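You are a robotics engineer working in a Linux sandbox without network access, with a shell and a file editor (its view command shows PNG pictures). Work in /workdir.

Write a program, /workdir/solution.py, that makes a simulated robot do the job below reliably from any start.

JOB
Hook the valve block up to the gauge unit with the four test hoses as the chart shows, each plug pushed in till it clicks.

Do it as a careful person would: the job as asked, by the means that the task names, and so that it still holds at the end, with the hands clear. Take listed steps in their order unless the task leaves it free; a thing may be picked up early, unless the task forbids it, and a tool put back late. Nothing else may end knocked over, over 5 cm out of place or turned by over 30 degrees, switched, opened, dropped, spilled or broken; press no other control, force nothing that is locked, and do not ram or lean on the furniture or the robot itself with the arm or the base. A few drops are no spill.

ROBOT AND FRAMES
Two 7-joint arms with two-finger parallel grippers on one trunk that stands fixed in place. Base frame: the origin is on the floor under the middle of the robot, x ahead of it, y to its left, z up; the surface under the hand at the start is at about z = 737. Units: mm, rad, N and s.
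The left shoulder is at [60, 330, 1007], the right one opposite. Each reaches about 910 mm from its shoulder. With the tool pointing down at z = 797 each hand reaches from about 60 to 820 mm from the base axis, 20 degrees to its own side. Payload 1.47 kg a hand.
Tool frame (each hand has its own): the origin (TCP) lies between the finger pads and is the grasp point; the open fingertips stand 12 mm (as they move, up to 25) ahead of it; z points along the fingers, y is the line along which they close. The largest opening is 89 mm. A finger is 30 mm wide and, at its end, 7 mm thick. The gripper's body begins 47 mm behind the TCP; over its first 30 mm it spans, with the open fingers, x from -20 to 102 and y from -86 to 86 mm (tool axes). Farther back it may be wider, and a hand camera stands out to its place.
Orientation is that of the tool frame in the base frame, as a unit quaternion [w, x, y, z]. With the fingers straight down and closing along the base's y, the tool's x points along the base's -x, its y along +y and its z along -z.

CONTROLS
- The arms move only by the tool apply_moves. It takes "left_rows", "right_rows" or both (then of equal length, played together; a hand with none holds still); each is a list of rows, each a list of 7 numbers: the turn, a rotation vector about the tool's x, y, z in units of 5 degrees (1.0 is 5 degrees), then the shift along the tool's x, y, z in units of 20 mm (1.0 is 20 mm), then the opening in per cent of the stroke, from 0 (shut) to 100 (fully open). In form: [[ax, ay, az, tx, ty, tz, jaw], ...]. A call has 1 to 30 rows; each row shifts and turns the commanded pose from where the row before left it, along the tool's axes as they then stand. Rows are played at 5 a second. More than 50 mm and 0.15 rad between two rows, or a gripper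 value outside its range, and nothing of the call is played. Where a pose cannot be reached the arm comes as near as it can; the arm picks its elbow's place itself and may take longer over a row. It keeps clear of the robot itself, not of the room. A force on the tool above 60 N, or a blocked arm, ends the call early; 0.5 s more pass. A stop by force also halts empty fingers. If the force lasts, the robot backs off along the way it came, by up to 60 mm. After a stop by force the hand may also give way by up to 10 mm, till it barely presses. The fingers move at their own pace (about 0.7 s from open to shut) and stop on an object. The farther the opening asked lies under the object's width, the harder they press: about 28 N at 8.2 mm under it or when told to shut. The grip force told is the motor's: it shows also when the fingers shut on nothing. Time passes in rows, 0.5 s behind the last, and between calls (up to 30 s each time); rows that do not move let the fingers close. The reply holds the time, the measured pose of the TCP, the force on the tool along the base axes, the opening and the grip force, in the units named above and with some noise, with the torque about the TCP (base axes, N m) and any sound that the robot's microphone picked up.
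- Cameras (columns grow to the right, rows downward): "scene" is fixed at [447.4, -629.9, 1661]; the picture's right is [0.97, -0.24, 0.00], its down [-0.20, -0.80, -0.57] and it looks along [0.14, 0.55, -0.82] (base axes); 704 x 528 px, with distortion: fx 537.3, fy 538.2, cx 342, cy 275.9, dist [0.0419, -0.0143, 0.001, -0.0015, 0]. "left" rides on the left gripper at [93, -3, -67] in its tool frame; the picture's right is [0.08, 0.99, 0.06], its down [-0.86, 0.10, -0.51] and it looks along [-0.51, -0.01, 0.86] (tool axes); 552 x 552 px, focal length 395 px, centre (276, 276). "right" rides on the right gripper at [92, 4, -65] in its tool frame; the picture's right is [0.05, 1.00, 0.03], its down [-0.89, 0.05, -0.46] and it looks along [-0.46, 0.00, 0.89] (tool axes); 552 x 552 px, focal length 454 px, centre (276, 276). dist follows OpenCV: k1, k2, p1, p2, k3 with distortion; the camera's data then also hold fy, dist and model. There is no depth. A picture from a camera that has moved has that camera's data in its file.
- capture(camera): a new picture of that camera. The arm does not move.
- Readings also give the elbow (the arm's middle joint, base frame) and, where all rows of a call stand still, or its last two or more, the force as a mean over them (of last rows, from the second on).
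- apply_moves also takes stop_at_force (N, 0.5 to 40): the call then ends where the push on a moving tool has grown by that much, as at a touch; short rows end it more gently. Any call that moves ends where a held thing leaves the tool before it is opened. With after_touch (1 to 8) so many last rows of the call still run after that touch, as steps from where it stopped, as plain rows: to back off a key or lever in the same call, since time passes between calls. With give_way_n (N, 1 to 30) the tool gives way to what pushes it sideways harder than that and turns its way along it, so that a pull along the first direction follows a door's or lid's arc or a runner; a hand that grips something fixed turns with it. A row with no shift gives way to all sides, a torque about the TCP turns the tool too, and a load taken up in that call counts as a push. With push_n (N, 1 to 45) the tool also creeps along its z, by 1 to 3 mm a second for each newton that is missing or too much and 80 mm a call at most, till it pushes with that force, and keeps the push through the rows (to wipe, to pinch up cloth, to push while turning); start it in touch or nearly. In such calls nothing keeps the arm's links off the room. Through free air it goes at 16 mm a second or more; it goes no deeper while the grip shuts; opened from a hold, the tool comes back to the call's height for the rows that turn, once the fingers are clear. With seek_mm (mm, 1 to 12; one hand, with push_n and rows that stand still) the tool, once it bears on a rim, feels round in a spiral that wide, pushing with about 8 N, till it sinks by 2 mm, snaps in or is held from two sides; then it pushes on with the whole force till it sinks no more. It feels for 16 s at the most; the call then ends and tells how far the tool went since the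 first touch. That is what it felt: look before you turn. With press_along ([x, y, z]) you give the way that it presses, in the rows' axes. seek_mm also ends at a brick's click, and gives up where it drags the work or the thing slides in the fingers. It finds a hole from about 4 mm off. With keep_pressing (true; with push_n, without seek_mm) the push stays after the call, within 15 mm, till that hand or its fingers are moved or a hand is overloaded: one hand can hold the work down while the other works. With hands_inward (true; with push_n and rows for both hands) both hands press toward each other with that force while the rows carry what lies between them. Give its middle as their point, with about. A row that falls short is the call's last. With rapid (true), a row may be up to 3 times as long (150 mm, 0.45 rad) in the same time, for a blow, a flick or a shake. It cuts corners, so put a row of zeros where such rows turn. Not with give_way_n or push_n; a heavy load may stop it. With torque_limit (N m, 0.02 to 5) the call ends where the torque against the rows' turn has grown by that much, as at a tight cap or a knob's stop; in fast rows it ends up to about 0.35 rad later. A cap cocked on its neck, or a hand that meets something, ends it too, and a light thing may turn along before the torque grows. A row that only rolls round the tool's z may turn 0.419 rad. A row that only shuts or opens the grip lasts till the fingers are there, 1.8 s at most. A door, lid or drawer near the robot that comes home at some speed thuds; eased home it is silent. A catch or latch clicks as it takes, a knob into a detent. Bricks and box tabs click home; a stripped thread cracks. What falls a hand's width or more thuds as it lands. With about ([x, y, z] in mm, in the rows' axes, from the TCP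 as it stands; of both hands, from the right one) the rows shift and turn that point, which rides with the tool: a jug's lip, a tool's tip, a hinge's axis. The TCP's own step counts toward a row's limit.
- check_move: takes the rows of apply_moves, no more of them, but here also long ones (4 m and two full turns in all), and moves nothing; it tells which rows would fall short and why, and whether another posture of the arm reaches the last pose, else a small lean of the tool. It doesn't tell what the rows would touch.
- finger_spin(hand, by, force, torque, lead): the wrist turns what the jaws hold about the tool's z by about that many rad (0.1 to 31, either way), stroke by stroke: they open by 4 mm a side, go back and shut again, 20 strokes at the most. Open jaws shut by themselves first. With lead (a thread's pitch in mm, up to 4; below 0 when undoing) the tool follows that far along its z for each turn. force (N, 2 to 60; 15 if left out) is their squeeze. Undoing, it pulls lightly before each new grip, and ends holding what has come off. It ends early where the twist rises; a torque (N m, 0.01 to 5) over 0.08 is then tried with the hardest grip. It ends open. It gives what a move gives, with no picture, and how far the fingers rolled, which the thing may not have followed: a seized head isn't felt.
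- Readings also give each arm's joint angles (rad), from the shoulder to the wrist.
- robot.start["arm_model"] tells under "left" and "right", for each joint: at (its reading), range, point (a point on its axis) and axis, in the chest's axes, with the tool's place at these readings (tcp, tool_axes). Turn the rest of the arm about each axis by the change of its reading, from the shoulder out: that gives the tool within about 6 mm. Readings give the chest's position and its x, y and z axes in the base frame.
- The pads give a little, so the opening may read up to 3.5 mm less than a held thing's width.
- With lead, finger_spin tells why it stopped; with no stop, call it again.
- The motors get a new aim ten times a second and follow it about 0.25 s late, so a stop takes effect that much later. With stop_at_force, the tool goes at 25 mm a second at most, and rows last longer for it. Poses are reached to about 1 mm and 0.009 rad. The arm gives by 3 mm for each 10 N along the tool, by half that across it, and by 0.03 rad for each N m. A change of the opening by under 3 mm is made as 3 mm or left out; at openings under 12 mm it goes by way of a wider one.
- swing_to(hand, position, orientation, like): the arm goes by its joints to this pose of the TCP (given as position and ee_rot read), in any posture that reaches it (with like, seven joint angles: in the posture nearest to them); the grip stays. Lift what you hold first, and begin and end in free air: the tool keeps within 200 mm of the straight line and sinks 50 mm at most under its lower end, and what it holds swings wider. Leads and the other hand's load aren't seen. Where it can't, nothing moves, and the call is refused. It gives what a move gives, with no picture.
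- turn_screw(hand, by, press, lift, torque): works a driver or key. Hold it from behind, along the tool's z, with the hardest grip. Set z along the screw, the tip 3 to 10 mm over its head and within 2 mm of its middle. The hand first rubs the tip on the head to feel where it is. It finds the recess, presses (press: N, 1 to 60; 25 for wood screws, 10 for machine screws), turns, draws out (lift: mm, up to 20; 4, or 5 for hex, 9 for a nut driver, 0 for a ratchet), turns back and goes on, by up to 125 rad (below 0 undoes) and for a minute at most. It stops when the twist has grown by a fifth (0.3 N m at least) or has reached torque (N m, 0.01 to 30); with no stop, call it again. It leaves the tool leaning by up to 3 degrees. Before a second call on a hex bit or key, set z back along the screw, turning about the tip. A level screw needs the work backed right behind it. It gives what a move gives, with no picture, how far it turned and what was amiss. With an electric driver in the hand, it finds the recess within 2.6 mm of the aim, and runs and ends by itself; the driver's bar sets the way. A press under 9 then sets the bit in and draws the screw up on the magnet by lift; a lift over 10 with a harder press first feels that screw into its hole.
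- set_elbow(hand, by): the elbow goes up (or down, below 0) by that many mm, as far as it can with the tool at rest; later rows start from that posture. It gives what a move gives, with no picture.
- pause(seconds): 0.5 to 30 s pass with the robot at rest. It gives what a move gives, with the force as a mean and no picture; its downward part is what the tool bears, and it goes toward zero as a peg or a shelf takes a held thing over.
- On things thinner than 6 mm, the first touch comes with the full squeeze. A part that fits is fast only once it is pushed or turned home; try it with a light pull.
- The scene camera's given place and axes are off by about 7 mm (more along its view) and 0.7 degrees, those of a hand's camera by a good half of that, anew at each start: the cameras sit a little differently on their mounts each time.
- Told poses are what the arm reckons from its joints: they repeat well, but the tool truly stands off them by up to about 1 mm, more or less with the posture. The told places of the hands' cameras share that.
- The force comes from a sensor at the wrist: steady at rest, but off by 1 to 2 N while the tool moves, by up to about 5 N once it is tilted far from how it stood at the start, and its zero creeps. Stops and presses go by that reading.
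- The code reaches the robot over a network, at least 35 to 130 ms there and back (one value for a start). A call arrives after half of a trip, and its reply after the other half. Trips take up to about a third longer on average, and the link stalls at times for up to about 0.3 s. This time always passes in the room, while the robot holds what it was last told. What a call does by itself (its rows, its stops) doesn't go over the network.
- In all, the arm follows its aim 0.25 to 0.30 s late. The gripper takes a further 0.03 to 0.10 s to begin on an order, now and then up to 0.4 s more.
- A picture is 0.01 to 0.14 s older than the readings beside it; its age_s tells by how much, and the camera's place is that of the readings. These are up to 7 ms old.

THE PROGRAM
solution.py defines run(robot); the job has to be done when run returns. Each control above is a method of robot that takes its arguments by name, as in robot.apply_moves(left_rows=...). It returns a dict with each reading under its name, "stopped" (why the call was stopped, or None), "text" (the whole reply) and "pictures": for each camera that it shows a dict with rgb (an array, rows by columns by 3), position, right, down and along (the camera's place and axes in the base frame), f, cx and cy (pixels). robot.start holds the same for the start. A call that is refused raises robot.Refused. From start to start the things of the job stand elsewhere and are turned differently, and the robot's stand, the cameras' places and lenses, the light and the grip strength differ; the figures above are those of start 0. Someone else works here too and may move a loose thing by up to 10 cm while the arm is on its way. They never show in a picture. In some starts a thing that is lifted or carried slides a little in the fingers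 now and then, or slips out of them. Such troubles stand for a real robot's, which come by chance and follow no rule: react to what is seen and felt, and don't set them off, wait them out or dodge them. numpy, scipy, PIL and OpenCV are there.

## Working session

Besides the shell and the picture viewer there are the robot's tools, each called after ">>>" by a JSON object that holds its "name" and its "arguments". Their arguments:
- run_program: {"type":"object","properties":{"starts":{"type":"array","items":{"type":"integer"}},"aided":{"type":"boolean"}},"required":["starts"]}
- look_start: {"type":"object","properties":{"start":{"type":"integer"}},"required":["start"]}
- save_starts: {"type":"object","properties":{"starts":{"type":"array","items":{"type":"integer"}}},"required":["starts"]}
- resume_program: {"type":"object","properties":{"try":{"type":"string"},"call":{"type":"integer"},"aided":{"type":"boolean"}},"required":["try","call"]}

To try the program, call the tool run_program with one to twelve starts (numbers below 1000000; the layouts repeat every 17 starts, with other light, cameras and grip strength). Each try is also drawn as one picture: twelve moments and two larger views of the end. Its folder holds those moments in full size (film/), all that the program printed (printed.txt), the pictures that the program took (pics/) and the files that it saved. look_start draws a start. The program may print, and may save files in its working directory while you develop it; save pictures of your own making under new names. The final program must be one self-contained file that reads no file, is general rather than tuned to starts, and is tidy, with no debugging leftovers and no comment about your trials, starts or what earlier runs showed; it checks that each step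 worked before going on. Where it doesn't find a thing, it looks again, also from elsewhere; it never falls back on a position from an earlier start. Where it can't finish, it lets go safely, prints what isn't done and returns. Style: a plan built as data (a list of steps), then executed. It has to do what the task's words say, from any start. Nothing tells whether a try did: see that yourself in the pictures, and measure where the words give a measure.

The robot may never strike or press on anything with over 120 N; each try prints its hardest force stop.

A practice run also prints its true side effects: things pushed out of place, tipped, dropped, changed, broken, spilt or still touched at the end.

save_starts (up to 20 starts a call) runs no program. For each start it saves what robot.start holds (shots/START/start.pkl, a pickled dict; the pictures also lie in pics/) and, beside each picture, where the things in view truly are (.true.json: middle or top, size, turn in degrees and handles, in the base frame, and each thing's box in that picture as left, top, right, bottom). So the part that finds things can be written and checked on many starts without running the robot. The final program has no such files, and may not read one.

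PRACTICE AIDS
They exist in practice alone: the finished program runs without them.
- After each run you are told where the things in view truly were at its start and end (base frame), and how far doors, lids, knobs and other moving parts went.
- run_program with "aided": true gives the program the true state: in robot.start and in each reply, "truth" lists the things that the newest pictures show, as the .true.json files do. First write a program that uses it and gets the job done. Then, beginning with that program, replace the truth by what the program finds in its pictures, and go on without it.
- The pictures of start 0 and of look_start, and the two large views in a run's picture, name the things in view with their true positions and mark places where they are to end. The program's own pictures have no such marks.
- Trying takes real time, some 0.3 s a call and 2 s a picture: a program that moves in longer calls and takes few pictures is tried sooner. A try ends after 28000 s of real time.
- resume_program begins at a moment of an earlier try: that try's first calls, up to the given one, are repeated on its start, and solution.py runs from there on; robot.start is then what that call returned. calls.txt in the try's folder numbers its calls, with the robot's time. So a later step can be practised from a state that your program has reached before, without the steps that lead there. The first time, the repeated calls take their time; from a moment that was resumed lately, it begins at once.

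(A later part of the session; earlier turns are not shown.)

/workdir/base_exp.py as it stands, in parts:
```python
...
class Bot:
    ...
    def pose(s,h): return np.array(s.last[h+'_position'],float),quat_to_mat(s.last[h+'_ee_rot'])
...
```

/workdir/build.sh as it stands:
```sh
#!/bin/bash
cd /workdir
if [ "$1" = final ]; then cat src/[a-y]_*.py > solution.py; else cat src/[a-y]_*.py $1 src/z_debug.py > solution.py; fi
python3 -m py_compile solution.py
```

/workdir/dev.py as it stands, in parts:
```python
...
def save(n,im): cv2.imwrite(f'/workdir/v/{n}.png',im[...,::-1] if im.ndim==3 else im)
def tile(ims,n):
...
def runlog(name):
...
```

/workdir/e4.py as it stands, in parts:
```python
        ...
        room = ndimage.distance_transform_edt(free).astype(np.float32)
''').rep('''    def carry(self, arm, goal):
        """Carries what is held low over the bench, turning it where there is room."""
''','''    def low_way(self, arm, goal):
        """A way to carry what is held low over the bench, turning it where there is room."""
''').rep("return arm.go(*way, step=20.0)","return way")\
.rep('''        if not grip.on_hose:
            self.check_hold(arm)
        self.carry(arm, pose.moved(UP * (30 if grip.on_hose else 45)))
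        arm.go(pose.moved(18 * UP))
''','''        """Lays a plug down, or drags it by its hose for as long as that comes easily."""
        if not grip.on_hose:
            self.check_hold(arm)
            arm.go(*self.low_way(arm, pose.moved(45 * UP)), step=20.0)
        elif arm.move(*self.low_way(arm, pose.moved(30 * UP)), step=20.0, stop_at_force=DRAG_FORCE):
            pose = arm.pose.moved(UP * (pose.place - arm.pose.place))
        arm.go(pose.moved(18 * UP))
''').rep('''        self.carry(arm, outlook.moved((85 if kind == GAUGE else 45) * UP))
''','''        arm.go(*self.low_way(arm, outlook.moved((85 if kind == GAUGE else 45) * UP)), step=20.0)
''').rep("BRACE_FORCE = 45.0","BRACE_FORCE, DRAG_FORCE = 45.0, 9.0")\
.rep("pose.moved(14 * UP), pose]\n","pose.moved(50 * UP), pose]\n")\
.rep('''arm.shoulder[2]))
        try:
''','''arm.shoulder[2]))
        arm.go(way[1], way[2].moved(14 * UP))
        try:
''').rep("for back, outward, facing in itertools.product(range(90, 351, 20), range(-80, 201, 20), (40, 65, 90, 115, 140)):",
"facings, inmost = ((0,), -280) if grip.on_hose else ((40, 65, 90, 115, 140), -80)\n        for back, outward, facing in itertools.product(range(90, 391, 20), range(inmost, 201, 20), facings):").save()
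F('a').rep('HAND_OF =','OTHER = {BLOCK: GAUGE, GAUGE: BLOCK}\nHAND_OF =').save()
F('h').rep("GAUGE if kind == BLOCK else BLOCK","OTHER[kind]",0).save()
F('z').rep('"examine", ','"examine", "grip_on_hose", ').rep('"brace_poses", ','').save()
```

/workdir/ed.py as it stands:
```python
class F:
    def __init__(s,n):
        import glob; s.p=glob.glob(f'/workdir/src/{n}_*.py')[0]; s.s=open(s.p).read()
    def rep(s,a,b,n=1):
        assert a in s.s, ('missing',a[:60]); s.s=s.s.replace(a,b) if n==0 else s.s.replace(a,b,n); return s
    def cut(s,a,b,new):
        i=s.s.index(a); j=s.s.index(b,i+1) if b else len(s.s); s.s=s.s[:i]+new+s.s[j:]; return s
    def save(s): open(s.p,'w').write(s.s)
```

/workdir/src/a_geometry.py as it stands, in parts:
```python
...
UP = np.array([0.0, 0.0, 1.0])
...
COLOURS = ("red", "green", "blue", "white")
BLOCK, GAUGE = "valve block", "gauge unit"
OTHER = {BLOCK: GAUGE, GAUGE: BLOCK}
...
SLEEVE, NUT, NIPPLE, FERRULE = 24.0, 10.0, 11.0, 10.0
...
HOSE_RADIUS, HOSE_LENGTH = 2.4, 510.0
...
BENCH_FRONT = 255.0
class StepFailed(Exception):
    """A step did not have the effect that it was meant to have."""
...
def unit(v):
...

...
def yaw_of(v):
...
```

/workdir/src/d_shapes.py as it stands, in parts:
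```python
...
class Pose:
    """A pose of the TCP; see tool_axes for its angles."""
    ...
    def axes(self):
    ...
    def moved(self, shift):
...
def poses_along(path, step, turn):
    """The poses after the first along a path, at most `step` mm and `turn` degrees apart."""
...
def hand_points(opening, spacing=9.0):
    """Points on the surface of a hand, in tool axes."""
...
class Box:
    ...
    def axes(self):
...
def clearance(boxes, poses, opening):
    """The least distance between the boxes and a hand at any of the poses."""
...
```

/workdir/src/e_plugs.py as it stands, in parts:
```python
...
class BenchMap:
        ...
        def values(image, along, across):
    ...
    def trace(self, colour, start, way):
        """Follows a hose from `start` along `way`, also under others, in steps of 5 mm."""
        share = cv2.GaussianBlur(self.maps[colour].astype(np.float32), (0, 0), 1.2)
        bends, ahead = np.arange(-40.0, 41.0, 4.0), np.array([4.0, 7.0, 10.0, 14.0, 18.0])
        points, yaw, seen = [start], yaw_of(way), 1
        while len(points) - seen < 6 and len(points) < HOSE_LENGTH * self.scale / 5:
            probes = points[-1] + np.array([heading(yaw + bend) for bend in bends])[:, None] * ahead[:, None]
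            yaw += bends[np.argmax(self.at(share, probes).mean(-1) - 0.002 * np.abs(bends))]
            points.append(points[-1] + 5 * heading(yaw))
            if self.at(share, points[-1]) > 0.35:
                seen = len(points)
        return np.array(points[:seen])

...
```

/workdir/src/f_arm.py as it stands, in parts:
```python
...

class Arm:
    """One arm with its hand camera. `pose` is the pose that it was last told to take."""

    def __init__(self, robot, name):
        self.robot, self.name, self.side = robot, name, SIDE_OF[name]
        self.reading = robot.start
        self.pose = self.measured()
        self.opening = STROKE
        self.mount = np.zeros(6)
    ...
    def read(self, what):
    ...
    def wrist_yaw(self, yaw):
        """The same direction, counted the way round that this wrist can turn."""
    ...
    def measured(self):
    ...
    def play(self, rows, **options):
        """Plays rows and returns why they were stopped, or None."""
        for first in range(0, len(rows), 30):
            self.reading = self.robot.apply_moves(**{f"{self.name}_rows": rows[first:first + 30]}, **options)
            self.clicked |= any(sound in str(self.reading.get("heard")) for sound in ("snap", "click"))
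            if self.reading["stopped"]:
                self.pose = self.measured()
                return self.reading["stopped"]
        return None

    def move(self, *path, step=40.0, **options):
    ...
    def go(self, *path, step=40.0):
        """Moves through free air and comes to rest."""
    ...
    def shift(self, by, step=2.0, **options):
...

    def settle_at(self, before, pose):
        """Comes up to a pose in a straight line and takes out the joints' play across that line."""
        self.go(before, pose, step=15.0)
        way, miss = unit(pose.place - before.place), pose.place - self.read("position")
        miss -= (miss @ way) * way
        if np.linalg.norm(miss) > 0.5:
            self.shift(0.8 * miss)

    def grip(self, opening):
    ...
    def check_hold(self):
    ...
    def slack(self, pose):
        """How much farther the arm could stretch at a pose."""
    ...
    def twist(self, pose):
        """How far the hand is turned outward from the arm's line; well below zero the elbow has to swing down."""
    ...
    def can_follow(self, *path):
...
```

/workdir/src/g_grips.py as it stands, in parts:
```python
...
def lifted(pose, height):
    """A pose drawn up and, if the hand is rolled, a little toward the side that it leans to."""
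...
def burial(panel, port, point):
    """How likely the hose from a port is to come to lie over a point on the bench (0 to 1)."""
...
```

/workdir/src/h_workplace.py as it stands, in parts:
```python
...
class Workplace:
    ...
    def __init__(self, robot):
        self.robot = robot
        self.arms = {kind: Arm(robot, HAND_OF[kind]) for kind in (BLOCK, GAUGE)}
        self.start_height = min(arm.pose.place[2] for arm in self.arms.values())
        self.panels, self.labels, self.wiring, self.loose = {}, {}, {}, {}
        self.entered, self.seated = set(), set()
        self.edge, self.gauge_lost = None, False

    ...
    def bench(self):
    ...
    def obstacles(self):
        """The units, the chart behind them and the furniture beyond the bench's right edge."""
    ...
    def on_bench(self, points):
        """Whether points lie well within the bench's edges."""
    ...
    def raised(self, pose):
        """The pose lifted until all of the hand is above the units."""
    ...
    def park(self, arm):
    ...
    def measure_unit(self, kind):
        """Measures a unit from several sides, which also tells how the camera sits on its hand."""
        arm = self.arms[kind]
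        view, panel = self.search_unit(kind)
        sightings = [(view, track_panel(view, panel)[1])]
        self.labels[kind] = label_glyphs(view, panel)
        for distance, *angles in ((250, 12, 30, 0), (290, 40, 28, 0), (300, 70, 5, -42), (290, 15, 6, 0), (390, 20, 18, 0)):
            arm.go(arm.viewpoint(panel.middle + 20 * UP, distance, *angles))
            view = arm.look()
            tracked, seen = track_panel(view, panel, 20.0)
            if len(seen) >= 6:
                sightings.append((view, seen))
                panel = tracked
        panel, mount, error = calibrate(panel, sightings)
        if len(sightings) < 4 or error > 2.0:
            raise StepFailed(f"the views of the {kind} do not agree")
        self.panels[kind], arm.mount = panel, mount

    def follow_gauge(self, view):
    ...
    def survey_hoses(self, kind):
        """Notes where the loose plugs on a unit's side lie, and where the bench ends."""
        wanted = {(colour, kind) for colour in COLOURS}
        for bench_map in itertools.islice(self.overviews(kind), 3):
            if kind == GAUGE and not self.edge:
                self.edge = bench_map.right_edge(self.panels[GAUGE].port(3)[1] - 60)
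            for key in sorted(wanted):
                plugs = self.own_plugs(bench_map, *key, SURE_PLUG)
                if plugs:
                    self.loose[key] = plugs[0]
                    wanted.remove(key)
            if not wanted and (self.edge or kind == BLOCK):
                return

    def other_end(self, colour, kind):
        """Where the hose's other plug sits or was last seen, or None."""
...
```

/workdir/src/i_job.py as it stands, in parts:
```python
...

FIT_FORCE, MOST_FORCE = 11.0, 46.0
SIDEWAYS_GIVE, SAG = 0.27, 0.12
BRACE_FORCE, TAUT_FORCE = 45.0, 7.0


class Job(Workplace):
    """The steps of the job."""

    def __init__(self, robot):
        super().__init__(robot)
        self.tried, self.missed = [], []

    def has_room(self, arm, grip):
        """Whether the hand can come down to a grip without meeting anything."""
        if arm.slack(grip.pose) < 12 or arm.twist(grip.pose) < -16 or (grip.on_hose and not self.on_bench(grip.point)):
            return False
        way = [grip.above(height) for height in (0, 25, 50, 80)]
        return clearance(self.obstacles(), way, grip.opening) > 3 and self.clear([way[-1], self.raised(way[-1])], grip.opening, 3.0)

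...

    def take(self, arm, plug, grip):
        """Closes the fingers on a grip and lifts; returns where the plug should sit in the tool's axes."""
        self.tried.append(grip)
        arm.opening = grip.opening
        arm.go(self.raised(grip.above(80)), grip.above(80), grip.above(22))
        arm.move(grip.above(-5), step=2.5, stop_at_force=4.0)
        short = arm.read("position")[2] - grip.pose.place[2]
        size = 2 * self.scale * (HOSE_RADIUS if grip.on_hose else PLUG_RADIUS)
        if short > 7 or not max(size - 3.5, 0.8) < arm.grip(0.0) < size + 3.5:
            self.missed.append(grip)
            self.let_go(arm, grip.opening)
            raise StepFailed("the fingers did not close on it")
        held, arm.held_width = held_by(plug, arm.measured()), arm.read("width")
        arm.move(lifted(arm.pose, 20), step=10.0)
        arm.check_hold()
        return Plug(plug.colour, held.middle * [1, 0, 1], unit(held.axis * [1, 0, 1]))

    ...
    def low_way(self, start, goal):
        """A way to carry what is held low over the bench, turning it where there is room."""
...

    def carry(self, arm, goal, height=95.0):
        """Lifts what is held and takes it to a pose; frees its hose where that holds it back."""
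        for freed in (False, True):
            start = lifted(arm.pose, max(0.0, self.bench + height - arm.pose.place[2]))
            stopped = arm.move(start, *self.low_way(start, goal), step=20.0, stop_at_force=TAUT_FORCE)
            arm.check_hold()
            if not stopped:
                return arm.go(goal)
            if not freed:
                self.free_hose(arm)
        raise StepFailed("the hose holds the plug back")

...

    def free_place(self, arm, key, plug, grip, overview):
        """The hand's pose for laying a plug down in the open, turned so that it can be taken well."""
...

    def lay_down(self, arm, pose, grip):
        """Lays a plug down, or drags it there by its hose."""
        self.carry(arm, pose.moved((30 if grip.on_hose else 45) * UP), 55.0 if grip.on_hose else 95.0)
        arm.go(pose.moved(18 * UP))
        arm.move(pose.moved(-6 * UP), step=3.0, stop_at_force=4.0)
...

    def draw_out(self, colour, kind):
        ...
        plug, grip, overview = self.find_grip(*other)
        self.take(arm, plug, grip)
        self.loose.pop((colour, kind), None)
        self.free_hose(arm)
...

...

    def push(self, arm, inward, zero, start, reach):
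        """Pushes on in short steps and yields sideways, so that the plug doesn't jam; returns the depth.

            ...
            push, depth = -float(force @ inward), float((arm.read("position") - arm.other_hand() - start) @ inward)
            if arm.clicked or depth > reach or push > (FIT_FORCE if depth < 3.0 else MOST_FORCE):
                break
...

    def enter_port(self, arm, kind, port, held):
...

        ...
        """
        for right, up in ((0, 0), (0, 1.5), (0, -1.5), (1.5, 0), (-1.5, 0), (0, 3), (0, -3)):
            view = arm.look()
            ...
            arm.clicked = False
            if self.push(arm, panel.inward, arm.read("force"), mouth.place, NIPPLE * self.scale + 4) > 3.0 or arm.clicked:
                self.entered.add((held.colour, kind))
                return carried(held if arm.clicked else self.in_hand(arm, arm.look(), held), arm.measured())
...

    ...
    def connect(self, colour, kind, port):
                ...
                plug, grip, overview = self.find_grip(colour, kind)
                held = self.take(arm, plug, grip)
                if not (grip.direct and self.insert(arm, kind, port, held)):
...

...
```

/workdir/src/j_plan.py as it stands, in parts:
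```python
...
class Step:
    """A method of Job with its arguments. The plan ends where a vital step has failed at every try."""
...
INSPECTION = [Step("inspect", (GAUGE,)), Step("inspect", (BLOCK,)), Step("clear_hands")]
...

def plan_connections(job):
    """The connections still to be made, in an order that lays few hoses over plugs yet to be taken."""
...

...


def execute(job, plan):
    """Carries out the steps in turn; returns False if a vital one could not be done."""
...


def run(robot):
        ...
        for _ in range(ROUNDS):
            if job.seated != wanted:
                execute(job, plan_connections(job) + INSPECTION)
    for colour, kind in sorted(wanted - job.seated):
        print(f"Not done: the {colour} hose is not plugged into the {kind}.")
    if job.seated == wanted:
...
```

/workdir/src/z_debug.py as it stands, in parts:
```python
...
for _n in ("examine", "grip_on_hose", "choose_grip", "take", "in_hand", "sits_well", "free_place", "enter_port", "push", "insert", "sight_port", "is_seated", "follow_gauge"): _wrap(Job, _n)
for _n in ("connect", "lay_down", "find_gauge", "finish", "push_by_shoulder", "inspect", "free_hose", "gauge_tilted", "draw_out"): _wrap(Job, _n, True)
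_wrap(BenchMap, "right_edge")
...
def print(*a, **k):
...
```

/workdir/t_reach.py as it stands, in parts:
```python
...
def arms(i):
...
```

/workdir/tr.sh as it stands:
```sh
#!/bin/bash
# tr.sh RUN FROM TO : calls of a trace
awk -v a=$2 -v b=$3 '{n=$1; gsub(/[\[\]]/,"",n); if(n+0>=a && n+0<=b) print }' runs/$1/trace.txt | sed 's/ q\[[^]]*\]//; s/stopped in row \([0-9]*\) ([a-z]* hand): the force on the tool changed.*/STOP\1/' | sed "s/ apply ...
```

```bash
cd /workdir && ./tr.sh 026_start7 30 110 | grep -v "pic\|check" | cut -c1-140 | head -90; python3 - <<'E'
import dev, numpy as np
D=dev.runlog('026_start7')
print({k:(v['middle'].round(),round(v['scale'],3)) for k,v in D['panels'].items()})
for e in D['log']:
    if 30<e['n']<150 and e['truth']:
        print(e['n'],[(t['name'],np.round(t.get('middle',t.get('top')))) for t in e['truth'] if 'white' in t['name'] and 'plug' in t['name']])
E
```

```text
  31 t47 r n21 [515.9 -217.7 1102.3] F[-0.2 -0.1 -0.2] w88.8 e1303
[32] == right_edge ([ 528.1 -407.   737.9] 4.00)
  33 t49 r n4 [606.2 -215.9 1097.4] F[-0.7 -0.3 0.6] w88.8 e1270
  35 t52 r n8 [356.3 -198.5 1102.9] F[0.0 -0.3 -0.5] w88.8 e1261
  37 t54 r n1 [356.3 -198.4 1102.9] F[-0.2 -0.3 -0.3] w88.8 e1261
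  38 t55 r n4 [419.5 -330.2 1044.2] F[-0.5 0.1 -0.2] w88.8 e1285
  39 t57 l n5 [505.2 252.5 1104.1] F[0.3 -0.1 -0.7] w88.8 e1274
[40] >> draw_out (# red gauge unit)
  41 t60 l n2 [505.1 252.7 1104.0] F[-0.1 -0.2 -0.6] w88.8 e1274
  43 t62 l n6 [510.0 366.5 948.6] F[-0.2 -0.2 -0.4] w88.8 e1238
[44] == examine (Plug(red [525.2 322.6 737.9] ax[10. 99. -0.] s0.99) #44)
[45] == choose_grip Grip(Pose([524.4 315.3 757.3] [84.1  9.   0. ]) w28 b0 DIRECT c0)
  46 t66 l n11 [523.6 315.9 778.6] F[0.1 -0.6 -0.2] w27.9 e1242
  47 t68 l n11 [524.3 316.2 759.3] F[0.3 -0.3 0.4] w27.9 e1231 STOP10
  48 t70 l n3 [524.4 316.2 759.6] F[0.3 -0.5 0.8] w14.7 e1231
  49 t71 l n2 [523.0 315.9 779.3] F[-0.4 -0.3 -0.3] w14.7 e1241
[49] == take Plug(red [-3.  -0.  22.4] ax[-99.  -0.  16.] s0.00)
[49] >> free_hose (# left)
  50 t90 l n30 [269.0 -52.4 798.7] F[0.3 0.1 0.0] w14.7 e1213
  51 t91 l n22 [254.7 -74.1 800.4] F[-0.3 -0.1 -0.4] w14.7 e1073 left hand out of reach approached as far as the arm can: row 2 (row 2: join
[51] == free_place Pose([380.  179.2 757.3] [90.  9.  0.])
[51] >> lay_down (# left Pose([380.  179.2 757.3] [90.  9.  0.]) Grip(Pose([524.4 315.3 757.3] [84.1  9.   0. ]) w28 b0 DIRECT c0))
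  52 t97 l n7 [335.0 -43.8 801.3] F[0.0 -0.1 -0.3] w14.7 e1072
  53 t98 l n2 [335.0 -44.0 801.3] F[0.0 0.0 -0.2] w14.7 e1072
[53] !! lay_down StepFailed('the left hand fell short of its aim (None)')
[53] !! draw_out StepFailed('the left hand fell short of its aim (None)')
  54 t100 l n10 [335.2 -43.6 764.1] F[0.6 0.1 0.6] w14.7 e1056 STOP10
  55 t102 l n3 [335.2 -43.6 764.1] F[0.2 0.3 0.1] w28.3 e1056
  56 t103 l n5 [334.6 -44.4 947.0] F[0.3 -0.2 0.0] w28.3 e1132
  57 t106 l n10 [419.1 328.8 1044.9] F[-0.3 0.0 0.2] w88.8 e1056
  58 t108 swing l n0 [420.3 330.2 1043.7] F[0.1 0.0 0.0] w88.8 e1262
[58] >> draw_out (# red gauge unit)
  59 t110 l n5 [505.1 252.3 1105.7] F[0.1 0.1 -0.4] w88.8 e1281
  61 t112 l n4 [595.2 249.8 1102.9] F[0.2 0.3 -0.2] w88.8 e1262
  63 t114 l n8 [344.3 232.8 1104.0] F[0.4 -0.1 0.0] w88.8 e1225
  65 t117 l n7 [514.5 97.9 1103.9] F[0.4 0.3 -0.1] w88.8 e1301
  67 t120 l n8 [319.7 4.1 949.9] F[0.3 0.1 -0.5] w88.8 e1291
[68] == examine (Plug(red [340.7 -34.7 737.9] ax[11. 99.  0.] s0.99) #68)
[69] == choose_grip Grip(Pose([343.4 -21.3 761.8] [48.4 28.   7. ]) w38 b-16 RELAY c98)
  70 t125 l n19 [343.5 -22.5 784.5] F[-0.4 -0.3 0.3] w38.0 e1245
  71 t128 l n11 [342.5 -21.9 763.3] F[-0.8 0.3 1.3] w37.6 e1236 STOP11
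  72 t130 l n3 [341.8 -21.7 763.3] F[0.0 -0.6 0.2] w16.0 e1237
  73 t131 l n2 [342.2 -21.7 783.2] F[0.2 -0.5 -0.5] w16.0 e1245
[73] == take Plug(red [20.6 -0.  16.5] ax[-84.   0.  54.] s0.00)
[73] >> free_hose (# left)
  74 t147 l n27 [299.6 150.8 799.7] F[0.4 -0.8 -0.1] w16.0 e1302
[74] == free_place Pose([337.1 159.1 758.8] [55. 28.  0.])
[74] >> lay_down (# left Pose([337.1 159.1 758.8] [55. 28.  0.]) Grip(Pose([343.4 -21.3 761.8] [48.4 28.   7. ]) w38 b-16 RELAY c98))
  75 t151 l n5 [337.3 160.6 802.9] F[-0.4 -0.2 -0.3] w16.0 e1302
  76 t152 l n2 [337.0 160.4 802.9] F[-0.3 -0.3 -0.4] w16.0 e1302
  77 t153 l n2 [336.6 160.2 776.2] F[-0.2 -0.3 0.4] w16.0 e1298
  78 t155 l n8 [337.4 159.2 763.5] F[-0.2 -0.2 0.4] w16.0 e1294 STOP7
  79 t156 l n3 [337.4 159.2 763.5] F[-0.4 -0.4 -0.3] w29.6 e1294
  80 t158 l n5 [336.8 160.2 843.4] F[-0.1 -0.4 0.1] w29.6 e1301
  81 t159 l n4 [337.1 159.8 949.3] F[0.0 -0.1 0.1] w29.6 e1286
  82 t162 l n12 [506.2 253.7 1104.1] F[0.2 0.1 0.0] w88.8 e1266
  84 t164 l n1 [506.0 253.7 1104.0] F[0.3 0.2 -0.1] w88.8 e1266
  85 t165 l n4 [419.5 330.0 1044.4] F[0.3 -0.2 0.2] w88.8 e1253
  86 t167 r n5 [516.4 -218.0 1103.7] F[-0.2 -0.2 -0.2] w88.8 e1302
  88 t169 r n4 [606.1 -216.5 1098.5] F[-0.4 -0.8 0.1] w88.8 e1270
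  90 t172 r n8 [356.2 -198.6 1103.3] F[0.4 -0.1 0.0] w88.8 e1259
[91] !! draw_out StepFailed('its plug has not come into the open')
  92 t174 r n1 [356.2 -198.5 1103.4] F[0.4 -0.3 0.1] w88.8 e1259
  93 t175 r n4 [420.4 -330.5 1044.5] F[-0.1 0.3 -0.1] w88.8 e1283
[93] >> draw_out (# red gauge unit)
  94 t177 l n5 [506.5 253.7 1103.9] F[0.3 0.5 -0.6] w88.8 e1268
  96 t180 l n8 [305.3 188.7 949.3] F[0.5 -0.3 -0.6] w88.8 e1190
[97] == examine (Plug(red [326.  148.8 737.9] ax[57. 82. -0.] s0.99) #97)
[98] == choose_grip Grip(Pose([321.8 142.7 757.5] [55.4  9.   0. ]) w21 b0 DIRECT c8)
  99 t184 l n15 [321.5 143.6 779.5] F[-0.1 -0.2 0.3] w21.6 e1302
  100 t186 l n11 [321.1 143.2 760.8] F[0.1 0.1 0.8] w21.6 e1300 STOP10
  101 t188 l n3 [321.1 143.1 760.8] F[-0.2 -0.4 0.1] w14.7 e1300
  102 t189 l n2 [321.3 143.3 781.2] F[0.1 0.1 0.2] w14.7 e1302
[102] == take Plug(red [-3.9 -0.  23.8] ax[-99.  -0.  16.] s0.00)
[102] >> free_hose (# left)
  103 t207 l n30 [278.0 66.6 799.9] F[0.0 -0.3 -0.2] w14.7 e1302
  104 t211 l n6 [299.3 149.9 800.0] F[0.6 -0.3 0.1] w14.7 e1300
[104] == free_place Pose([378.3 159.5 757.5] [65.  9.  0.])
[104] >> lay_down (# left Pose([378.3 159.5 757.5] [65.  9.  0.]) Grip(Pose([321.8 142.7 757.5] [55.4  9.   0. ]) w21 b0 DIRECT c8))
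  105 t216 l n7 [378.6 159.6 802.3] F[-0.4 0.1 -0.3] w14.7 e1301
  106 t217 l n2 [378.3 159.4 802.4] F[0.1 0.2 -0.6] w14.7 e1301
  107 t218 l n2 [378.1 159.4 774.8] F[0.2 -0.1 -0.2] w14.7 e1295
  108 t220 l n8 [378.0 159.7 760.6] F[0.1 0.1 1.2] w14.7 e1290 STOP7
  109 t222 l n3 [378.0 159.7 760.6] F[0.3 0.0 -0.1] w30.4 e1290
  110 t223 l n5 [377.8 159.7 840.9] F[0.2 -0.1 -0.1] w30.4 e1302
{'valve block': (array([690., 163., 775.]), np.float64(1.062)), 'gauge unit': (array([ 665., -138.,  776.]), np.float64(1.055))}AttributeError: 'NoneType' object has no attribute 'rint'

The above exception was the direct cause of the following exception:

Traceback (most recent call last):
  File "<stdin>", line 6, in <module>
TypeError: loop of ufunc does not support argument 0 of type NoneType which has no callable rint method
```

```bash
cd /workdir && cat dev.py; python3 - <<'E'
import dev, numpy as np, cv2
D=dev.runlog('026_start7')
es=[e for e in D['log'] if e['n'] in (32,39,87,91)]
print(str(es[0]['truth'])[:600])
dev.save(dev.tile([e['pic']['rgb'] for e in es],2),'a') if False else None
E
```

```text
import numpy as np,cv2,pickle,json
from scipy.spatial.transform import Rotation as Rot
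np.set_printoptions(suppress=True,precision=2,linewidth=170)
def camR(p):
    M=np.array([p['right'],p['down'],p['along']],float).T
    u,_,v=np.linalg.svd(M); return u@v
def proj(p,X):
    c=(np.asarray(X,float)-p['position'])@camR(p)
    x=c[...,0]/c[...,2];y=c[...,1]/c[...,2]
    if 'dist' in p:
        k1,k2,p1,p2,k3=p['dist'];r=x*x+y*y;g=1+k1*r+k2*r*r+k3*r**3
        x,y=x*g+2*p1*x*y+p2*(r+2*x*x),y*g+p1*(r+2*y*y)+2*p2*x*y
    uv=np.stack([x*p['f']+p['cx'],y*p.get('fy',p['f'])+p['cy']],-1)
    uv[c[...,2]<=0]=-1e4
    return uv
def ray(p,uv):
    d=camR(p)@np.array([(uv[0]-p['cx'])/p['f'],(uv[1]-p['cy'])/p['f'],1]);return d/np.linalg.norm(d)
def tri(obs):
    A=np.zeros((3,3));b=np.zeros(3)
    for p,uv in obs:
        d=ray(p,uv);M=np.eye(3)-np.outer(d,d);A+=M;b+=M@p['position']
    return np.linalg.solve(A,b)
def rect(p,o,u,v,ur,vr,res):
    a=np.arange(ur[0],ur[1],res);b=np.arange(vr[0],vr[1],res)
    X=np.asarray(o,float)+a[None,:,None]*np.asarray(u,float)+b[:,None,None]*np.asarray(v,float)
    uv=proj(p,X).astype(np.float32)
    return cv2.remap(p['rgb'],uv[...,0],uv[...,1],cv2.INTER_CUBIC)
def save(n,im): cv2.imwrite(f'/workdir/v/{n}.png',im[...,::-1] if im.ndim==3 else im)
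def tile(ims,n):
    h=max(i.shape[0] for i in ims);w=max(i.shape[1] for i in ims)
    ims=[np.pad(i if i.ndim==3 else np.dstack([i]*3),((0,h-i.shape[0]),(0,w-i.shape[1]),(0,0))) for i in ims]
    while len(ims)%n: ims.append(ims[0]*0)
    return np.vstack([np.hstack(ims[i:i+n]) for i in range(0,len(ims),n)])
def truth(i):
    T={}
    for c in ['scene','left','right']:
        for t in json.load(open(f'/workdir/shots/{i}/pics/000_{c}.true.json'))['things']:
            T[(t['name'],tuple(t.get('centre',[])))]=t
    return list(T.values())
def shot(i): return pickle.load(open(f'/workdir/shots/{i}/start.pkl','rb'))
S7=[1,2,5,6,7,8,10,11,13,14,15,16]
def log7(i):
    L=pickle.load(open(f'/workdir/runs/007_start{i}/log.pkl','rb'))
    T={}
    for t,c,r in L:
        for x in r['truth']: T[(x['name'],tuple(np.round(np.array(x['centre'])/5)))]=x
    return [r['pictures'][c] for t,c,r in L],list(T.values())
def runlog(name):
    D=pickle.load(open(f'/workdir/runs/{name}/log.pkl','rb'))
    for e in D['log']: e['pic']['rgb']=cv2.imdecode(e['pic']['rgb'],1)
    D['by']={e['n']:e for e in D['log']}
    return D
[{'name': 'red gauge hose', 'centre': [533.0, 67.0, 735.0], 'corners': [[523.0, 302.0, 739.0], [629.0, -144.0, 739.0], [629.0, -144.0, 739.0], [523.0, 302.0, 739.0]], 'top_z': 739.0}, {'name': 'red hose plug', 'centre': [526.0, 334.0, 740.0], 'size': [15.0, 17.0, 47.0], 'yaw': 84.0, 'tilt': 90, 'foot_top_z': [732.0, 747.0]}, {'name': 'red hose plug', 'centre': [637.0, -175.0, 740.0], 'size': [15.0, 17.0, 47.0], 'yaw': 67.0, 'tilt': 90, 'foot_top_z': [732.0, 747.0]}, {'name': 'green gauge hose', 'centre': [364.0, 35.0, 735.0], 'corners': [[324.0, 276.0, 739.0], [409.0, -206.0, 739.0], [409.0, -
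```

```bash
cd /workdir && python3 - <<'E'
import dev, numpy as np, cv2
D=dev.runlog('026_start7')
for e in D['log']:
    if 30<e['n']<135 and e['truth']:
        print(e['n'],[(t['centre'][:2],t['yaw']) for t in e['truth'] if t['name']=='red hose plug'])
dev.save('a',dev.tile([D['by'][n]['pic']['rgb'] for n in (32,87)],2))
E
```

```text
32 [([526.0, 334.0], 84.0), ([637.0, -175.0], 67.0)]
34 [([526.0, 334.0], 84.0), ([637.0, -175.0], 67.0)]
36 [([526.0, 334.0], 84.0), ([637.0, -175.0], 67.0)]
40 [([526.0, 334.0], 84.0), ([637.0, -175.0], 67.0)]
42 [([526.0, 334.0], 84.0), ([637.0, -175.0], 67.0)]
44 [([526.0, 334.0], 84.0), ([637.0, -175.0], 67.0)]
60 [([342.0, -24.0], -180.0), ([639.0, -170.0], 113.0)]
62 [([342.0, -24.0], -180.0), ([639.0, -170.0], 113.0)]
64 [([342.0, -24.0], -180.0), ([639.0, -170.0], 113.0)]
66 [([342.0, -24.0], -180.0), ([639.0, -170.0], 113.0)]
68 [([342.0, -24.0], -180.0), ([639.0, -170.0], 113.0)]
83 [([330.0, 157.0], -124.0), ([639.0, -170.0], 46.0)]
87 [([330.0, 157.0], -124.0), ([639.0, -170.0], 46.0)]
89 [([330.0, 157.0], -124.0), ([639.0, -170.0], 46.0)]
91 [([330.0, 157.0], -124.0), ([639.0, -170.0], 46.0)]
95 [([330.0, 157.0], -124.0), ([639.0, -170.0], 46.0)]
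97 [([330.0, 157.0], -124.0), ([639.0, -170.0], 46.0)]
113 [([396.0, 179.0], -55.0), ([639.0, -170.0], 46.0)]
117 [([396.0, 179.0], -55.0), ([639.0, -170.0], 46.0)]
119 [([396.0, 179.0], -55.0), ([639.0, -170.0], 46.0)]
121 [([396.0, 179.0], -55.0), ([639.0, -170.0], 46.0)]
125 [([396.0, 179.0], -55.0), ([639.0, -170.0], 46.0)]
127 [([396.0, 179.0], -55.0), ([639.0, -170.0], 46.0)]
```

View /workdir/v/a.png

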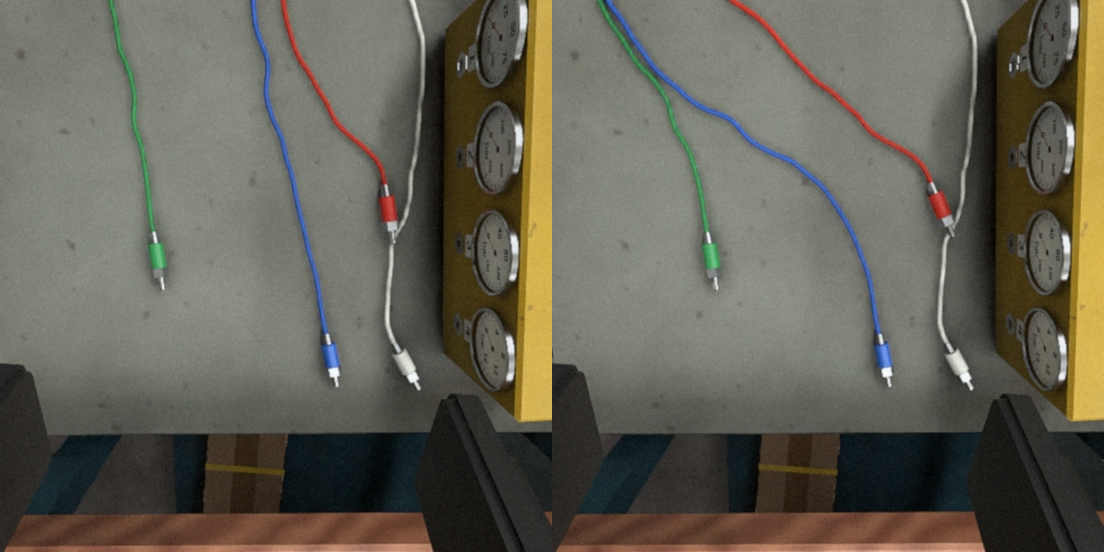

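```bash
cd /workdir && for r in 026_start7 026_start9; do n=$(grep ">> gauge_tilted" runs/$r/trace.txt | head -1 | sed 's/\[\([0-9]*\)\].*/\1/'); ./tr.sh $r $((n-3)) $((n+4)) | cut -c1-170; grep "^  $((n+1)) " runs/$r/trace.txt | cut -c1-600; echo; done
```

```text
  441 t767 r n3 [608.7 -134.9 760.3] F[-0.5 0.2 -0.2] w4.0 e1208
  442 t768 r n3 [608.1 -134.9 780.3] F[-0.2 -0.1 -0.9] w4.0 e1217
[442] == take Plug(red [40.4  0.  13.3] ax[ 97.   0. -23.] s0.00)
[442] == free_place Pose([ 456.8 -149.   758.4] [-257.2   14.     0. ])
[442] >> lay_down (# right Pose([ 456.8 -149.   758.4] [-257.2   14.     0. ]) Grip(Pose([ 608.1 -134.7  758.4] [-257.2   14.     0. ]) w18 b33 RELAY c100))
  443 t772 r n9 [551.1 -141.1 786.9] F[0.3 -0.4 -0.6] w4.0 e1250 STOP5
[443] >> free_hose (# right)
  444 t774 r n30 [546.9 -143.1 789.2] F[1.5 -0.4 -0.5] w4.0 e1254 STOP2
[444] >> gauge_tilted (# left)
[444] == gauge_tilted <contextlib._GeneratorContextManager object at 0x7f51f1f638a0>
  445 t777 l n18 [582.7 -103.3 955.6] F[-0.3 0.0 0.0] w0.0 e1241 left hand out of reach approached as far as the arm can: row 13 (row 13: the arm would meet the other arm
[445] !! free_hose StepFailed('the left hand fell short of its aim (None)')
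[445] !! lay_down StepFailed('the left hand fell short of its aim (None)')
[445] !! connect StepFailed('the left hand fell short of its aim (None)')
  446 t778 l n3 [582.7 -103.2 955.7] F[-0.2 -0.3 0.1] w27.9 e1241
  447 t779 l n1 [582.7 -103.2 955.7] F[-0.2 -0.2 0.5] w27.9 e1241
  448 t782 l n13 [418.2 329.8 1044.5] F[0.1 -0.8 0.0] w88.4 e1257
  445 t777 apply l n18 [582.7, -103.3, 955.6] F[-0.3, 0.0, 0.0] w0.0 e1241 q[ 1.5  0.5 -0.8  1.9  1.6  0.2 -1.3] left hand out of reach, approached as far as the arm can: row 13 (row 13: the arm would meet the other arm; sh

  288 t451 r n3 [614.2 -152.3 766.9] F[-2.1 -0.4 1.4] w3.6 e1229
  289 t452 r n3 [614.2 -152.4 786.8] F[-2.2 -0.2 1.1] w3.6 e1237
[289] == take Plug(blue [-39.5   0.   40.1] ax[-93.   0.  38.] s0.00)
[289] == free_place Pose([337.8 -78.1 766.2] [-300.   22.    0.])
[289] >> lay_down (# right Pose([337.8 -78.1 766.2] [-300.   22.    0.]) Grip(Pose([ 614.7 -152.6  766.2] [-300.   22.    0.]) w22 b139 RELAY c141))
  290 t456 r n16 [571.0 -141.7 793.5] F[-0.8 -0.4 0.7] w3.6 e1257 STOP4
[290] >> free_hose (# right)
  291 t458 r n30 [567.7 -144.6 795.0] F[-0.1 -0.3 1.0] w3.6 e1261 STOP2
[291] >> gauge_tilted (# left)
[291] == gauge_tilted <contextlib._GeneratorContextManager object at 0x7f7901b638a0>
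  292 t461 l n19 [590.0 -124.3 967.6] F[0.2 0.4 -0.4] w0.0 e1242 left hand out of reach approached as far as the arm can: row 13 (row 13: the arm would meet the other arm
[292] !! free_hose StepFailed('the left hand fell short of its aim (None)')
[292] !! lay_down StepFailed('the left hand fell short of its aim (None)')
[292] !! connect StepFailed('the left hand fell short of its aim (None)')
  293 t462 l n3 [590.2 -124.3 967.9] F[-0.1 0.5 -0.3] w28.0 e1242
  294 t463 l n1 [590.2 -124.2 967.8] F[0.0 0.5 -0.2] w28.0 e1242
  295 t467 l n13 [418.1 330.5 1049.6] F[0.2 0.2 -0.4] w88.4 e1264
  292 t461 apply l n19 [590.0, -124.3, 967.6] F[0.2, 0.4, -0.4] w0.0 e1242 q[ 1.3  0.5 -0.7  1.8  1.3  0.3 -1.1] left hand out of reach, approached as far as the arm can: row 13 (row 13: the arm would meet the other arm; sh
```

```bash
cd /workdir && grep -H "out of reach" runs/02[0-6]*/trace.txt | sed 's/ q\[[^]]*\]//; s/approached as far as the arm can//; s/\/trace.txt//' | cut -c1-200 | head -20; cat runs/02[0-6]*/trace.txt | grep "^  [0-9]* t" | sed 's/.*q\[[^]]*\]//; s/L\[.*//; s/[0-9.]\+/N/g' | cut -c1-100 | sort | uniq -c | sort -rn | head -20
```

```text
runs/020_start10:  170 t234 apply l n4 [427.1, -191.7, 858.0] F[0.4, -0.4, 0.1] w29.9 e1199 left hand out of reach, : row 1 (row 1: the arm would meet the other arm; shor
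runs/020_start10:  171 t234 apply l n3 [427.1, -191.8, 857.9] F[0.3, -0.5, 0.1] w29.9 e1199 left hand out of reach, : row 1 (row 1: the arm would meet the other arm; shor
runs/025_start31:  113 t196 apply r n4 [205.9, -270.3, 952.9] F[0.0, 0.4, 0.2] w88.8 e1093 right hand out of reach, : row 3 (row 3: the arm would meet the robot's body; 
runs/025_start31:  114 t196 apply r n2 [206.5, -271.3, 953.1] F[0.0, 0.1, 0.2] w88.8 e1095 right hand out of reach, : row 1 (row 1: the arm would meet the robot's body; 
runs/026_start7:  51 t91 apply l n22 [254.7, -74.1, 800.4] F[-0.3, -0.1, -0.4] w14.7 e1073 left hand out of reach, : row 2 (row 2: joint 1 at its end (1 is at the should
runs/026_start7:  445 t777 apply l n18 [582.7, -103.3, 955.6] F[-0.3, 0.0, 0.0] w0.0 e1241 left hand out of reach, : row 13 (row 13: the arm would meet the other arm; sh
runs/026_start9:  292 t461 apply l n19 [590.0, -124.3, 967.6] F[0.2, 0.4, -0.4] w0.0 e1242 left hand out of reach, : row 13 (row 13: the arm would meet the other arm; sh
   6068 
   1213  
    250  stopped in row N (left hand): the force on the tool changed by as much as was asked; the commanded 
    174  stopped in row N (right hand): the force on the tool changed by as much as was asked; the commanded
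     78  heard: snap
     75  heard: snap 
     25  hardest press of base, trunk or arm so far: N N
      7  stopped in row N (right hand): the held thing left the tool; the commanded pose is now the measured
      6  stopped in row N (right hand): the force on the tool passed its limit at N N (the readings are from
      4  left hand out of reach, approached as far as the arm can: row N (row N: the arm would meet the othe
      2  right hand out of reach, approached as far as the arm can: row N (row N: the arm would meet the rob
      2  hardest press of base, trunk or arm so far: N N stopped in row N (right hand): the force on the too
      1  the right forearm leant on something, up to N N hardest press of base, trunk or arm so far: N N sto
      1  the right forearm leant on something, up to N N
      1  stopped in row N (left hand): the held thing left the tool; the commanded pose is now the measured 
      1  left hand out of reach, approached as far as the arm can: row N (row N: joint N at its end (N is at
      1  heard: snap stopped in row N (right hand): the force on the tool passed its limit at N N (the readi
      1  hardest press of base, trunk or arm so far: N N stopped in row N (right hand): the held thing left 
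```

```bash
cd /workdir && ls runs/026_start7 | head; grep -n "^51\b\| 51 " runs/026_start7/calls.txt | head -3 | cut -c1-600; python3 - <<'E'
import dev
D=dev.runlog('025_start31')
for e in D['log']:
    if 'out of reach' in e['reading']['text']: print([l for l in e['reading']['text'].split('\n') if 'reach' in l], list(e['reading'])); break
print(list(D['log'][0]['reading']))
E
```

```text
calls.txt
film
film.png
log.pkl
pics
printed.txt
solution.py
trace.txt
51:51 91.2 s apply_moves
['stopped', 'text', 'time_s', 'left_position', 'left_ee_rot', 'left_force', 'left_ft_torque', 'left_width', 'left_gripper_force', 'left_joint angles', 'left_elbow', 'right_position', 'right_ee_rot', 'right_force', 'right_ft_torque', 'right_width', 'right_gripper_force', 'right_joint angles', 'right_elbow', "left joints allow a turn about the tool's z of", 'chest position', 'chest axes']
```

```bash
cd /workdir && cat > e10.py <<'E'
from ed import F
F('f').rep('''            if self.reading["stopped"]:
                self.pose = self.measured()
                return self.reading["stopped"]
        return None
''','''            if self.reading["stopped"] or OUT_OF_REACH in self.reading["text"]:
                self.pose = self.measured()
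                return self.reading["stopped"] or OUT_OF_REACH
        return None
''').rep('''class Arm:''','''OUT_OF_REACH = "out of reach"


class Arm:''').rep('''    def settle_at(''','''    def tow(self, path, force):
        """Moves what is held until the pull on it has grown by `force`; returns whether it got to the path's end."""
        stopped = self.move(*path, step=20.0, stop_at_force=force)
        self.check_hold()
        if stopped == OUT_OF_REACH:
            raise StepFailed(f"the way is out of the {self.name} hand's reach")
        return not stopped

    def settle_at(''').save()

F('e').rep('''(0, 0), 1.2)
        bends''','''(0, 0), 1.2) * self.valid
        bends''').save()

F('h').rep('''        wanted = {(colour, kind) for colour in COLOURS}
''','''        wanted = {(colour, kind) for colour in COLOURS} - self.entered
''').rep('''self.edge, self.gauge_lost = None, False''','''self.edge, self.first_places, self.gauge_lost = None, {}, False''').rep(
'''        self.panels[kind], arm.mount = panel, mount
''','''        self.panels[kind], self.first_places[kind], arm.mount = panel, panel.middle, mount
''').save()

f=F('i')
f.rep('''FIT_FORCE, MOST_FORCE = 11.0, 46.0
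''','''LIGHT_FIT, FIRM_FIT, MOST_FORCE = 11.0, 20.0, 46.0
''').rep('''BRACE_FORCE, TAUT_FORCE = 45.0, 7.0
''','''BRACE_FORCE, TAUT_FORCE = 45.0, 7.0
# One aim at a port after another: (mm to the right, mm up, the push that the port's mouth may take).
AIMS = ((0, 0.4, LIGHT_FIT), (0, 1.6, LIGHT_FIT), (0, 0.4, FIRM_FIT), (1.5, 0.4, FIRM_FIT), (-1.5, 0.4, FIRM_FIT),
        (0, -1.2, FIRM_FIT), (0, 3.0, FIRM_FIT), (0, -2.7, FIRM_FIT))
''').rep('''        self.tried, self.missed = [], []
''','''        self.tried, self.missed = [], []
        self.anchor, self.leash = None, 0.0
''')
f.rep('''        if arm.slack(grip.pose) < 12 or arm.twist(grip.pose) < -16 or (grip.on_hose and not self.on_bench(grip.point)):
            return False
''','''        if arm.slack(grip.pose) < 12 or arm.twist(grip.pose) < -16:
            return False
        if grip.on_hose and not self.on_bench(grip.point):
            return False
''')
f.rep('''    def take(self, arm, plug, grip):
        """Closes the fingers on a grip and lifts; returns where the plug should sit in the tool's axes."""
        self.tried.append(grip)
''','''    def take(self, kind, plug, grip):
        """Closes the fingers on a grip and lifts; returns where the plug should sit in the tool's axes.

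        It notes how far from the hose's other end the hand may go: a loose end may be drawn along a little.
        """
        arm = self.arms[kind]
        self.anchor = self.other_end(plug.colour, kind)
        self.leash = HOSE_LENGTH * self.scale - grip.behind + (-40 if (plug.colour, OTHER[kind]) in self.entered else 130)
        self.tried.append(grip)
''')
f.cut('''    def carry(self''','''    def free_place(''','''    def carry(self, arm, goal):
        """Lifts what is held and takes it to a pose; frees its hose where that holds it back."""
        for freed in (False, True):
            start = lifted(arm.pose, max(0.0, self.bench + 95 - arm.pose.place[2]))
            if arm.tow([start, *self.low_way(start, goal)], TAUT_FORCE):
                return arm.go(goal)
            if not freed:
                self.free_hose(arm)
        raise StepFailed("the hose holds the plug back")

    def way_out(self, arm):
        """The poses that lead what is held toward the robot and then out to this arm's side of the bench."""
        inner = max(arm.side * self.panels[GAUGE].middle[1], -90.0)
        outer = max(arm.side * panel.middle[1] for panel in self.panels.values()) + 170
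        boxes = self.obstacles()

        def allowed(pose):
            return clearance(boxes, [pose], 15) > 1 and (self.anchor is None or np.linalg.norm(pose.place - self.anchor) < self.leash)

        for spare in (0, 50, 100, 200):
            corners = [replace(arm.pose, place=np.array([BENCH_FRONT + ahead, arm.side * aside, self.bench + 85]))
                       for ahead, aside in ((0, inner + spare), (45, outer))]
            if arm.can_follow(*corners):
                return list(itertools.takewhile(allowed, poses_along([arm.pose, *corners], 15.0, 8.0)))
        return []

    def free_hose(self, arm):
        """Draws a caught hose toward the robot. If it sticks, the other hand tilts the gauge unit off it bit by bit."""
        way = self.way_out(arm)
        if not way or arm.tow(way, TAUT_FORCE):
            return
        helper = next(other for other in self.arms.values() if other is not arm)
        with self.at_gauge_edge(helper) as tilts:
            for tilt in tilts:
                helper.move(tilt, step=3.0)
                gained = np.inf
                while gained > 15:
                    start = arm.pose.place
                    if arm.tow(way[np.argmin([np.linalg.norm(pose.place - start) for pose in way]):], 1.3 * TAUT_FORCE):
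                        return
                    gained = np.linalg.norm(arm.pose.place - start)

    @contextlib.contextmanager
    def at_gauge_edge(self, arm):
        """Brings a hand to the gauge unit's upper front edge and gives the poses that lean the unit back by a few degrees.

        They end before the unit could slide far from its place. Afterwards the hand eases it down again.
        """
        panel = self.panels[GAUGE]
        spot, arc = panel.middle + 88 * self.scale * UP, unit(panel.inward + 0.6 * UP)
        touch = Pose(spot, arm.wrist_yaw(yaw_of(arm.shoulder - spot)), -55.0)
        hand = hand_points(0) @ touch.axes.T
        touch = touch.moved(-hand[np.argmax(hand @ panel.inward)])
        way = [self.raised(touch.moved(-25 * arc - 40 * panel.inward)), touch.moved(-25 * arc)]
        if not arm.can_follow(*way, touch):
            yield []
            return
        arm.opening = 0.0
        arm.go(*way)
        self.gauge_lost = True
        try:
            yield [touch.moved(reach * arc) for reach in (14, 22, 30, 38, 46)
                   if (panel.middle + reach * arc - self.first_places[GAUGE]) @ panel.inward < 42]
        finally:
            arm.move(way[-1], step=2.0)
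            arm.shift(-40 * panel.inward, step=20.0)
            self.park(arm)

''')
f.rep('''        self.carry(arm, pose.moved((30 if grip.on_hose else 45) * UP), 55.0 if grip.on_hose else 95.0)
''','''        self.carry(arm, pose.moved(65 * UP + 0.3 * (grip.pose.place - pose.place) if grip.on_hose else 45 * UP))
''')
f.rep('self.take(arm, plug, grip)\n        self.loose','self.take(OTHER[kind], plug, grip)\n        self.loose').rep('held = self.take(arm, plug, grip)','held = self.take(kind, plug, grip)')
f.rep('def push(self, arm, inward, zero, start, reach):','def push(self, arm, inward, zero, start, reach, fit=LIGHT_FIT):').rep('(FIT_FORCE if depth','(fit if depth')
f.rep('for right, up in ((0, 0), (0, 1.5), (0, -1.5), (1.5, 0), (-1.5, 0), (0, 3), (0, -3)):','for right, up, fit in AIMS:')
f.rep('''            if self.push(arm, panel.inward, arm.read("force"), mouth.place, NIPPLE * self.scale + 4) > 3.0 or arm.clicked:
''','''            depth = self.push(arm, panel.inward, arm.read("force"), mouth.place, NIPPLE * self.scale + 4, fit)
            if depth > 3.0 or arm.clicked:
''')
f.save()

F('j').cut('def plan_connections','def execute','''def plan_connections(job, kind):
    """The connections still to be made at a unit, in an order that leaves room round each plug when its turn comes."""
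    spots = {colour: plug.middle for (colour, end), plug in job.loose.items() if end == kind}

    def hindrance(order):
        cost = 0.0
        for number, colour in enumerate(order):
            later = [spots[other] for other in order[number + 1:] if other in spots]
            cost += sum(burial(job.panels[kind], job.wiring[colour, kind], spot) for spot in later)
            cost += sum(colour in spots and np.linalg.norm(spot - spots[colour]) < 30 for spot in later) ** 2
        return cost

    colours = [colour for colour in COLOURS if (colour, kind) not in job.seated]
    return [Step("connect", (colour, kind, job.wiring[colour, kind]), tries=3)
            for colour in min(itertools.permutations(colours), key=hindrance)]


''').rep('''            if job.seated != wanted:
                execute(job, plan_connections(job) + INSPECTION)
''','''            if job.seated != wanted:
                execute(job, plan_connections(job, BLOCK) + [Step("survey_hoses", (GAUGE,))])
                execute(job, plan_connections(job, GAUGE) + INSPECTION)
''').save()
F('z').rep('"gauge_tilted"','"at_gauge_edge"').save()
E
python3 e10.py && ./build.sh && python3 t_push2.py 026 | tail -30
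```

```text
v first ok 36 depth,dy,dz,F,Fmax,Fentry [13.7   0.06  0.16 -3.23 -0.53  0.63 16.35  4.43] [0.92 0.37 0.65 1.27 0.92 1.12 4.28 2.39]
v first fail 4 depth,dy,dz,F,Fmax,Fentry [ 2.03  0.09  0.97 -4.42 -0.28  1.55 14.79 14.79] [0.62 0.55 0.16 1.59 1.23 1.01 0.39 0.39]
v second ok 4 depth,dy,dz,F,Fmax,Fentry [12.79  0.33 -0.3  -4.15 -0.16  0.23 18.91  6.42] [0.54 0.84 0.51 0.56 0.99 0.58 1.29 1.1 ]
g first ok 32 depth,dy,dz,F,Fmax,Fentry [13.58  0.14  0.2  -3.94  0.41  0.71 21.47  7.4 ] [1.51 0.71 0.73 1.69 1.1  1.07 8.86 3.31]
g first fail 9 depth,dy,dz,F,Fmax,Fentry [ 2.04 -0.19  0.28 -4.89  1.04  0.93 14.7  14.7 ] [0.74 0.78 0.81 1.33 1.08 1.29 2.28 2.28]
g second ok 4 depth,dy,dz,F,Fmax,Fentry [14.43 -0.51 -0.33 -4.56  0.4  -0.87 27.41  6.73] [ 1.39  0.53  0.36  1.5   0.53  1.37 11.61  4.91]
g second fail 5 depth,dy,dz,F,Fmax,Fentry [ 2.04 -0.22 -0.84 -5.05  0.45  0.56 14.44 14.44] [0.41 0.41 0.56 3.01 1.11 1.42 2.38 2.38]
[0.1, 0.2, 0.5, 1.0, 1.4, 1.4, 1.5, 1.5, 1.5, 1.6, 1.7, 2.1, 2.1, 2.1, 2.3, 2.3, 2.3, 2.4, 2.5, 2.5, 2.5, 2.5, 2.6, 2.6, 2.8, 2.8, 2.9]
[52, 48, 47, 37, 37, 35, 32, 31, 29, 29, 27, 27, 26, 24, 24, 23, 22, 22, 22, 22]
```

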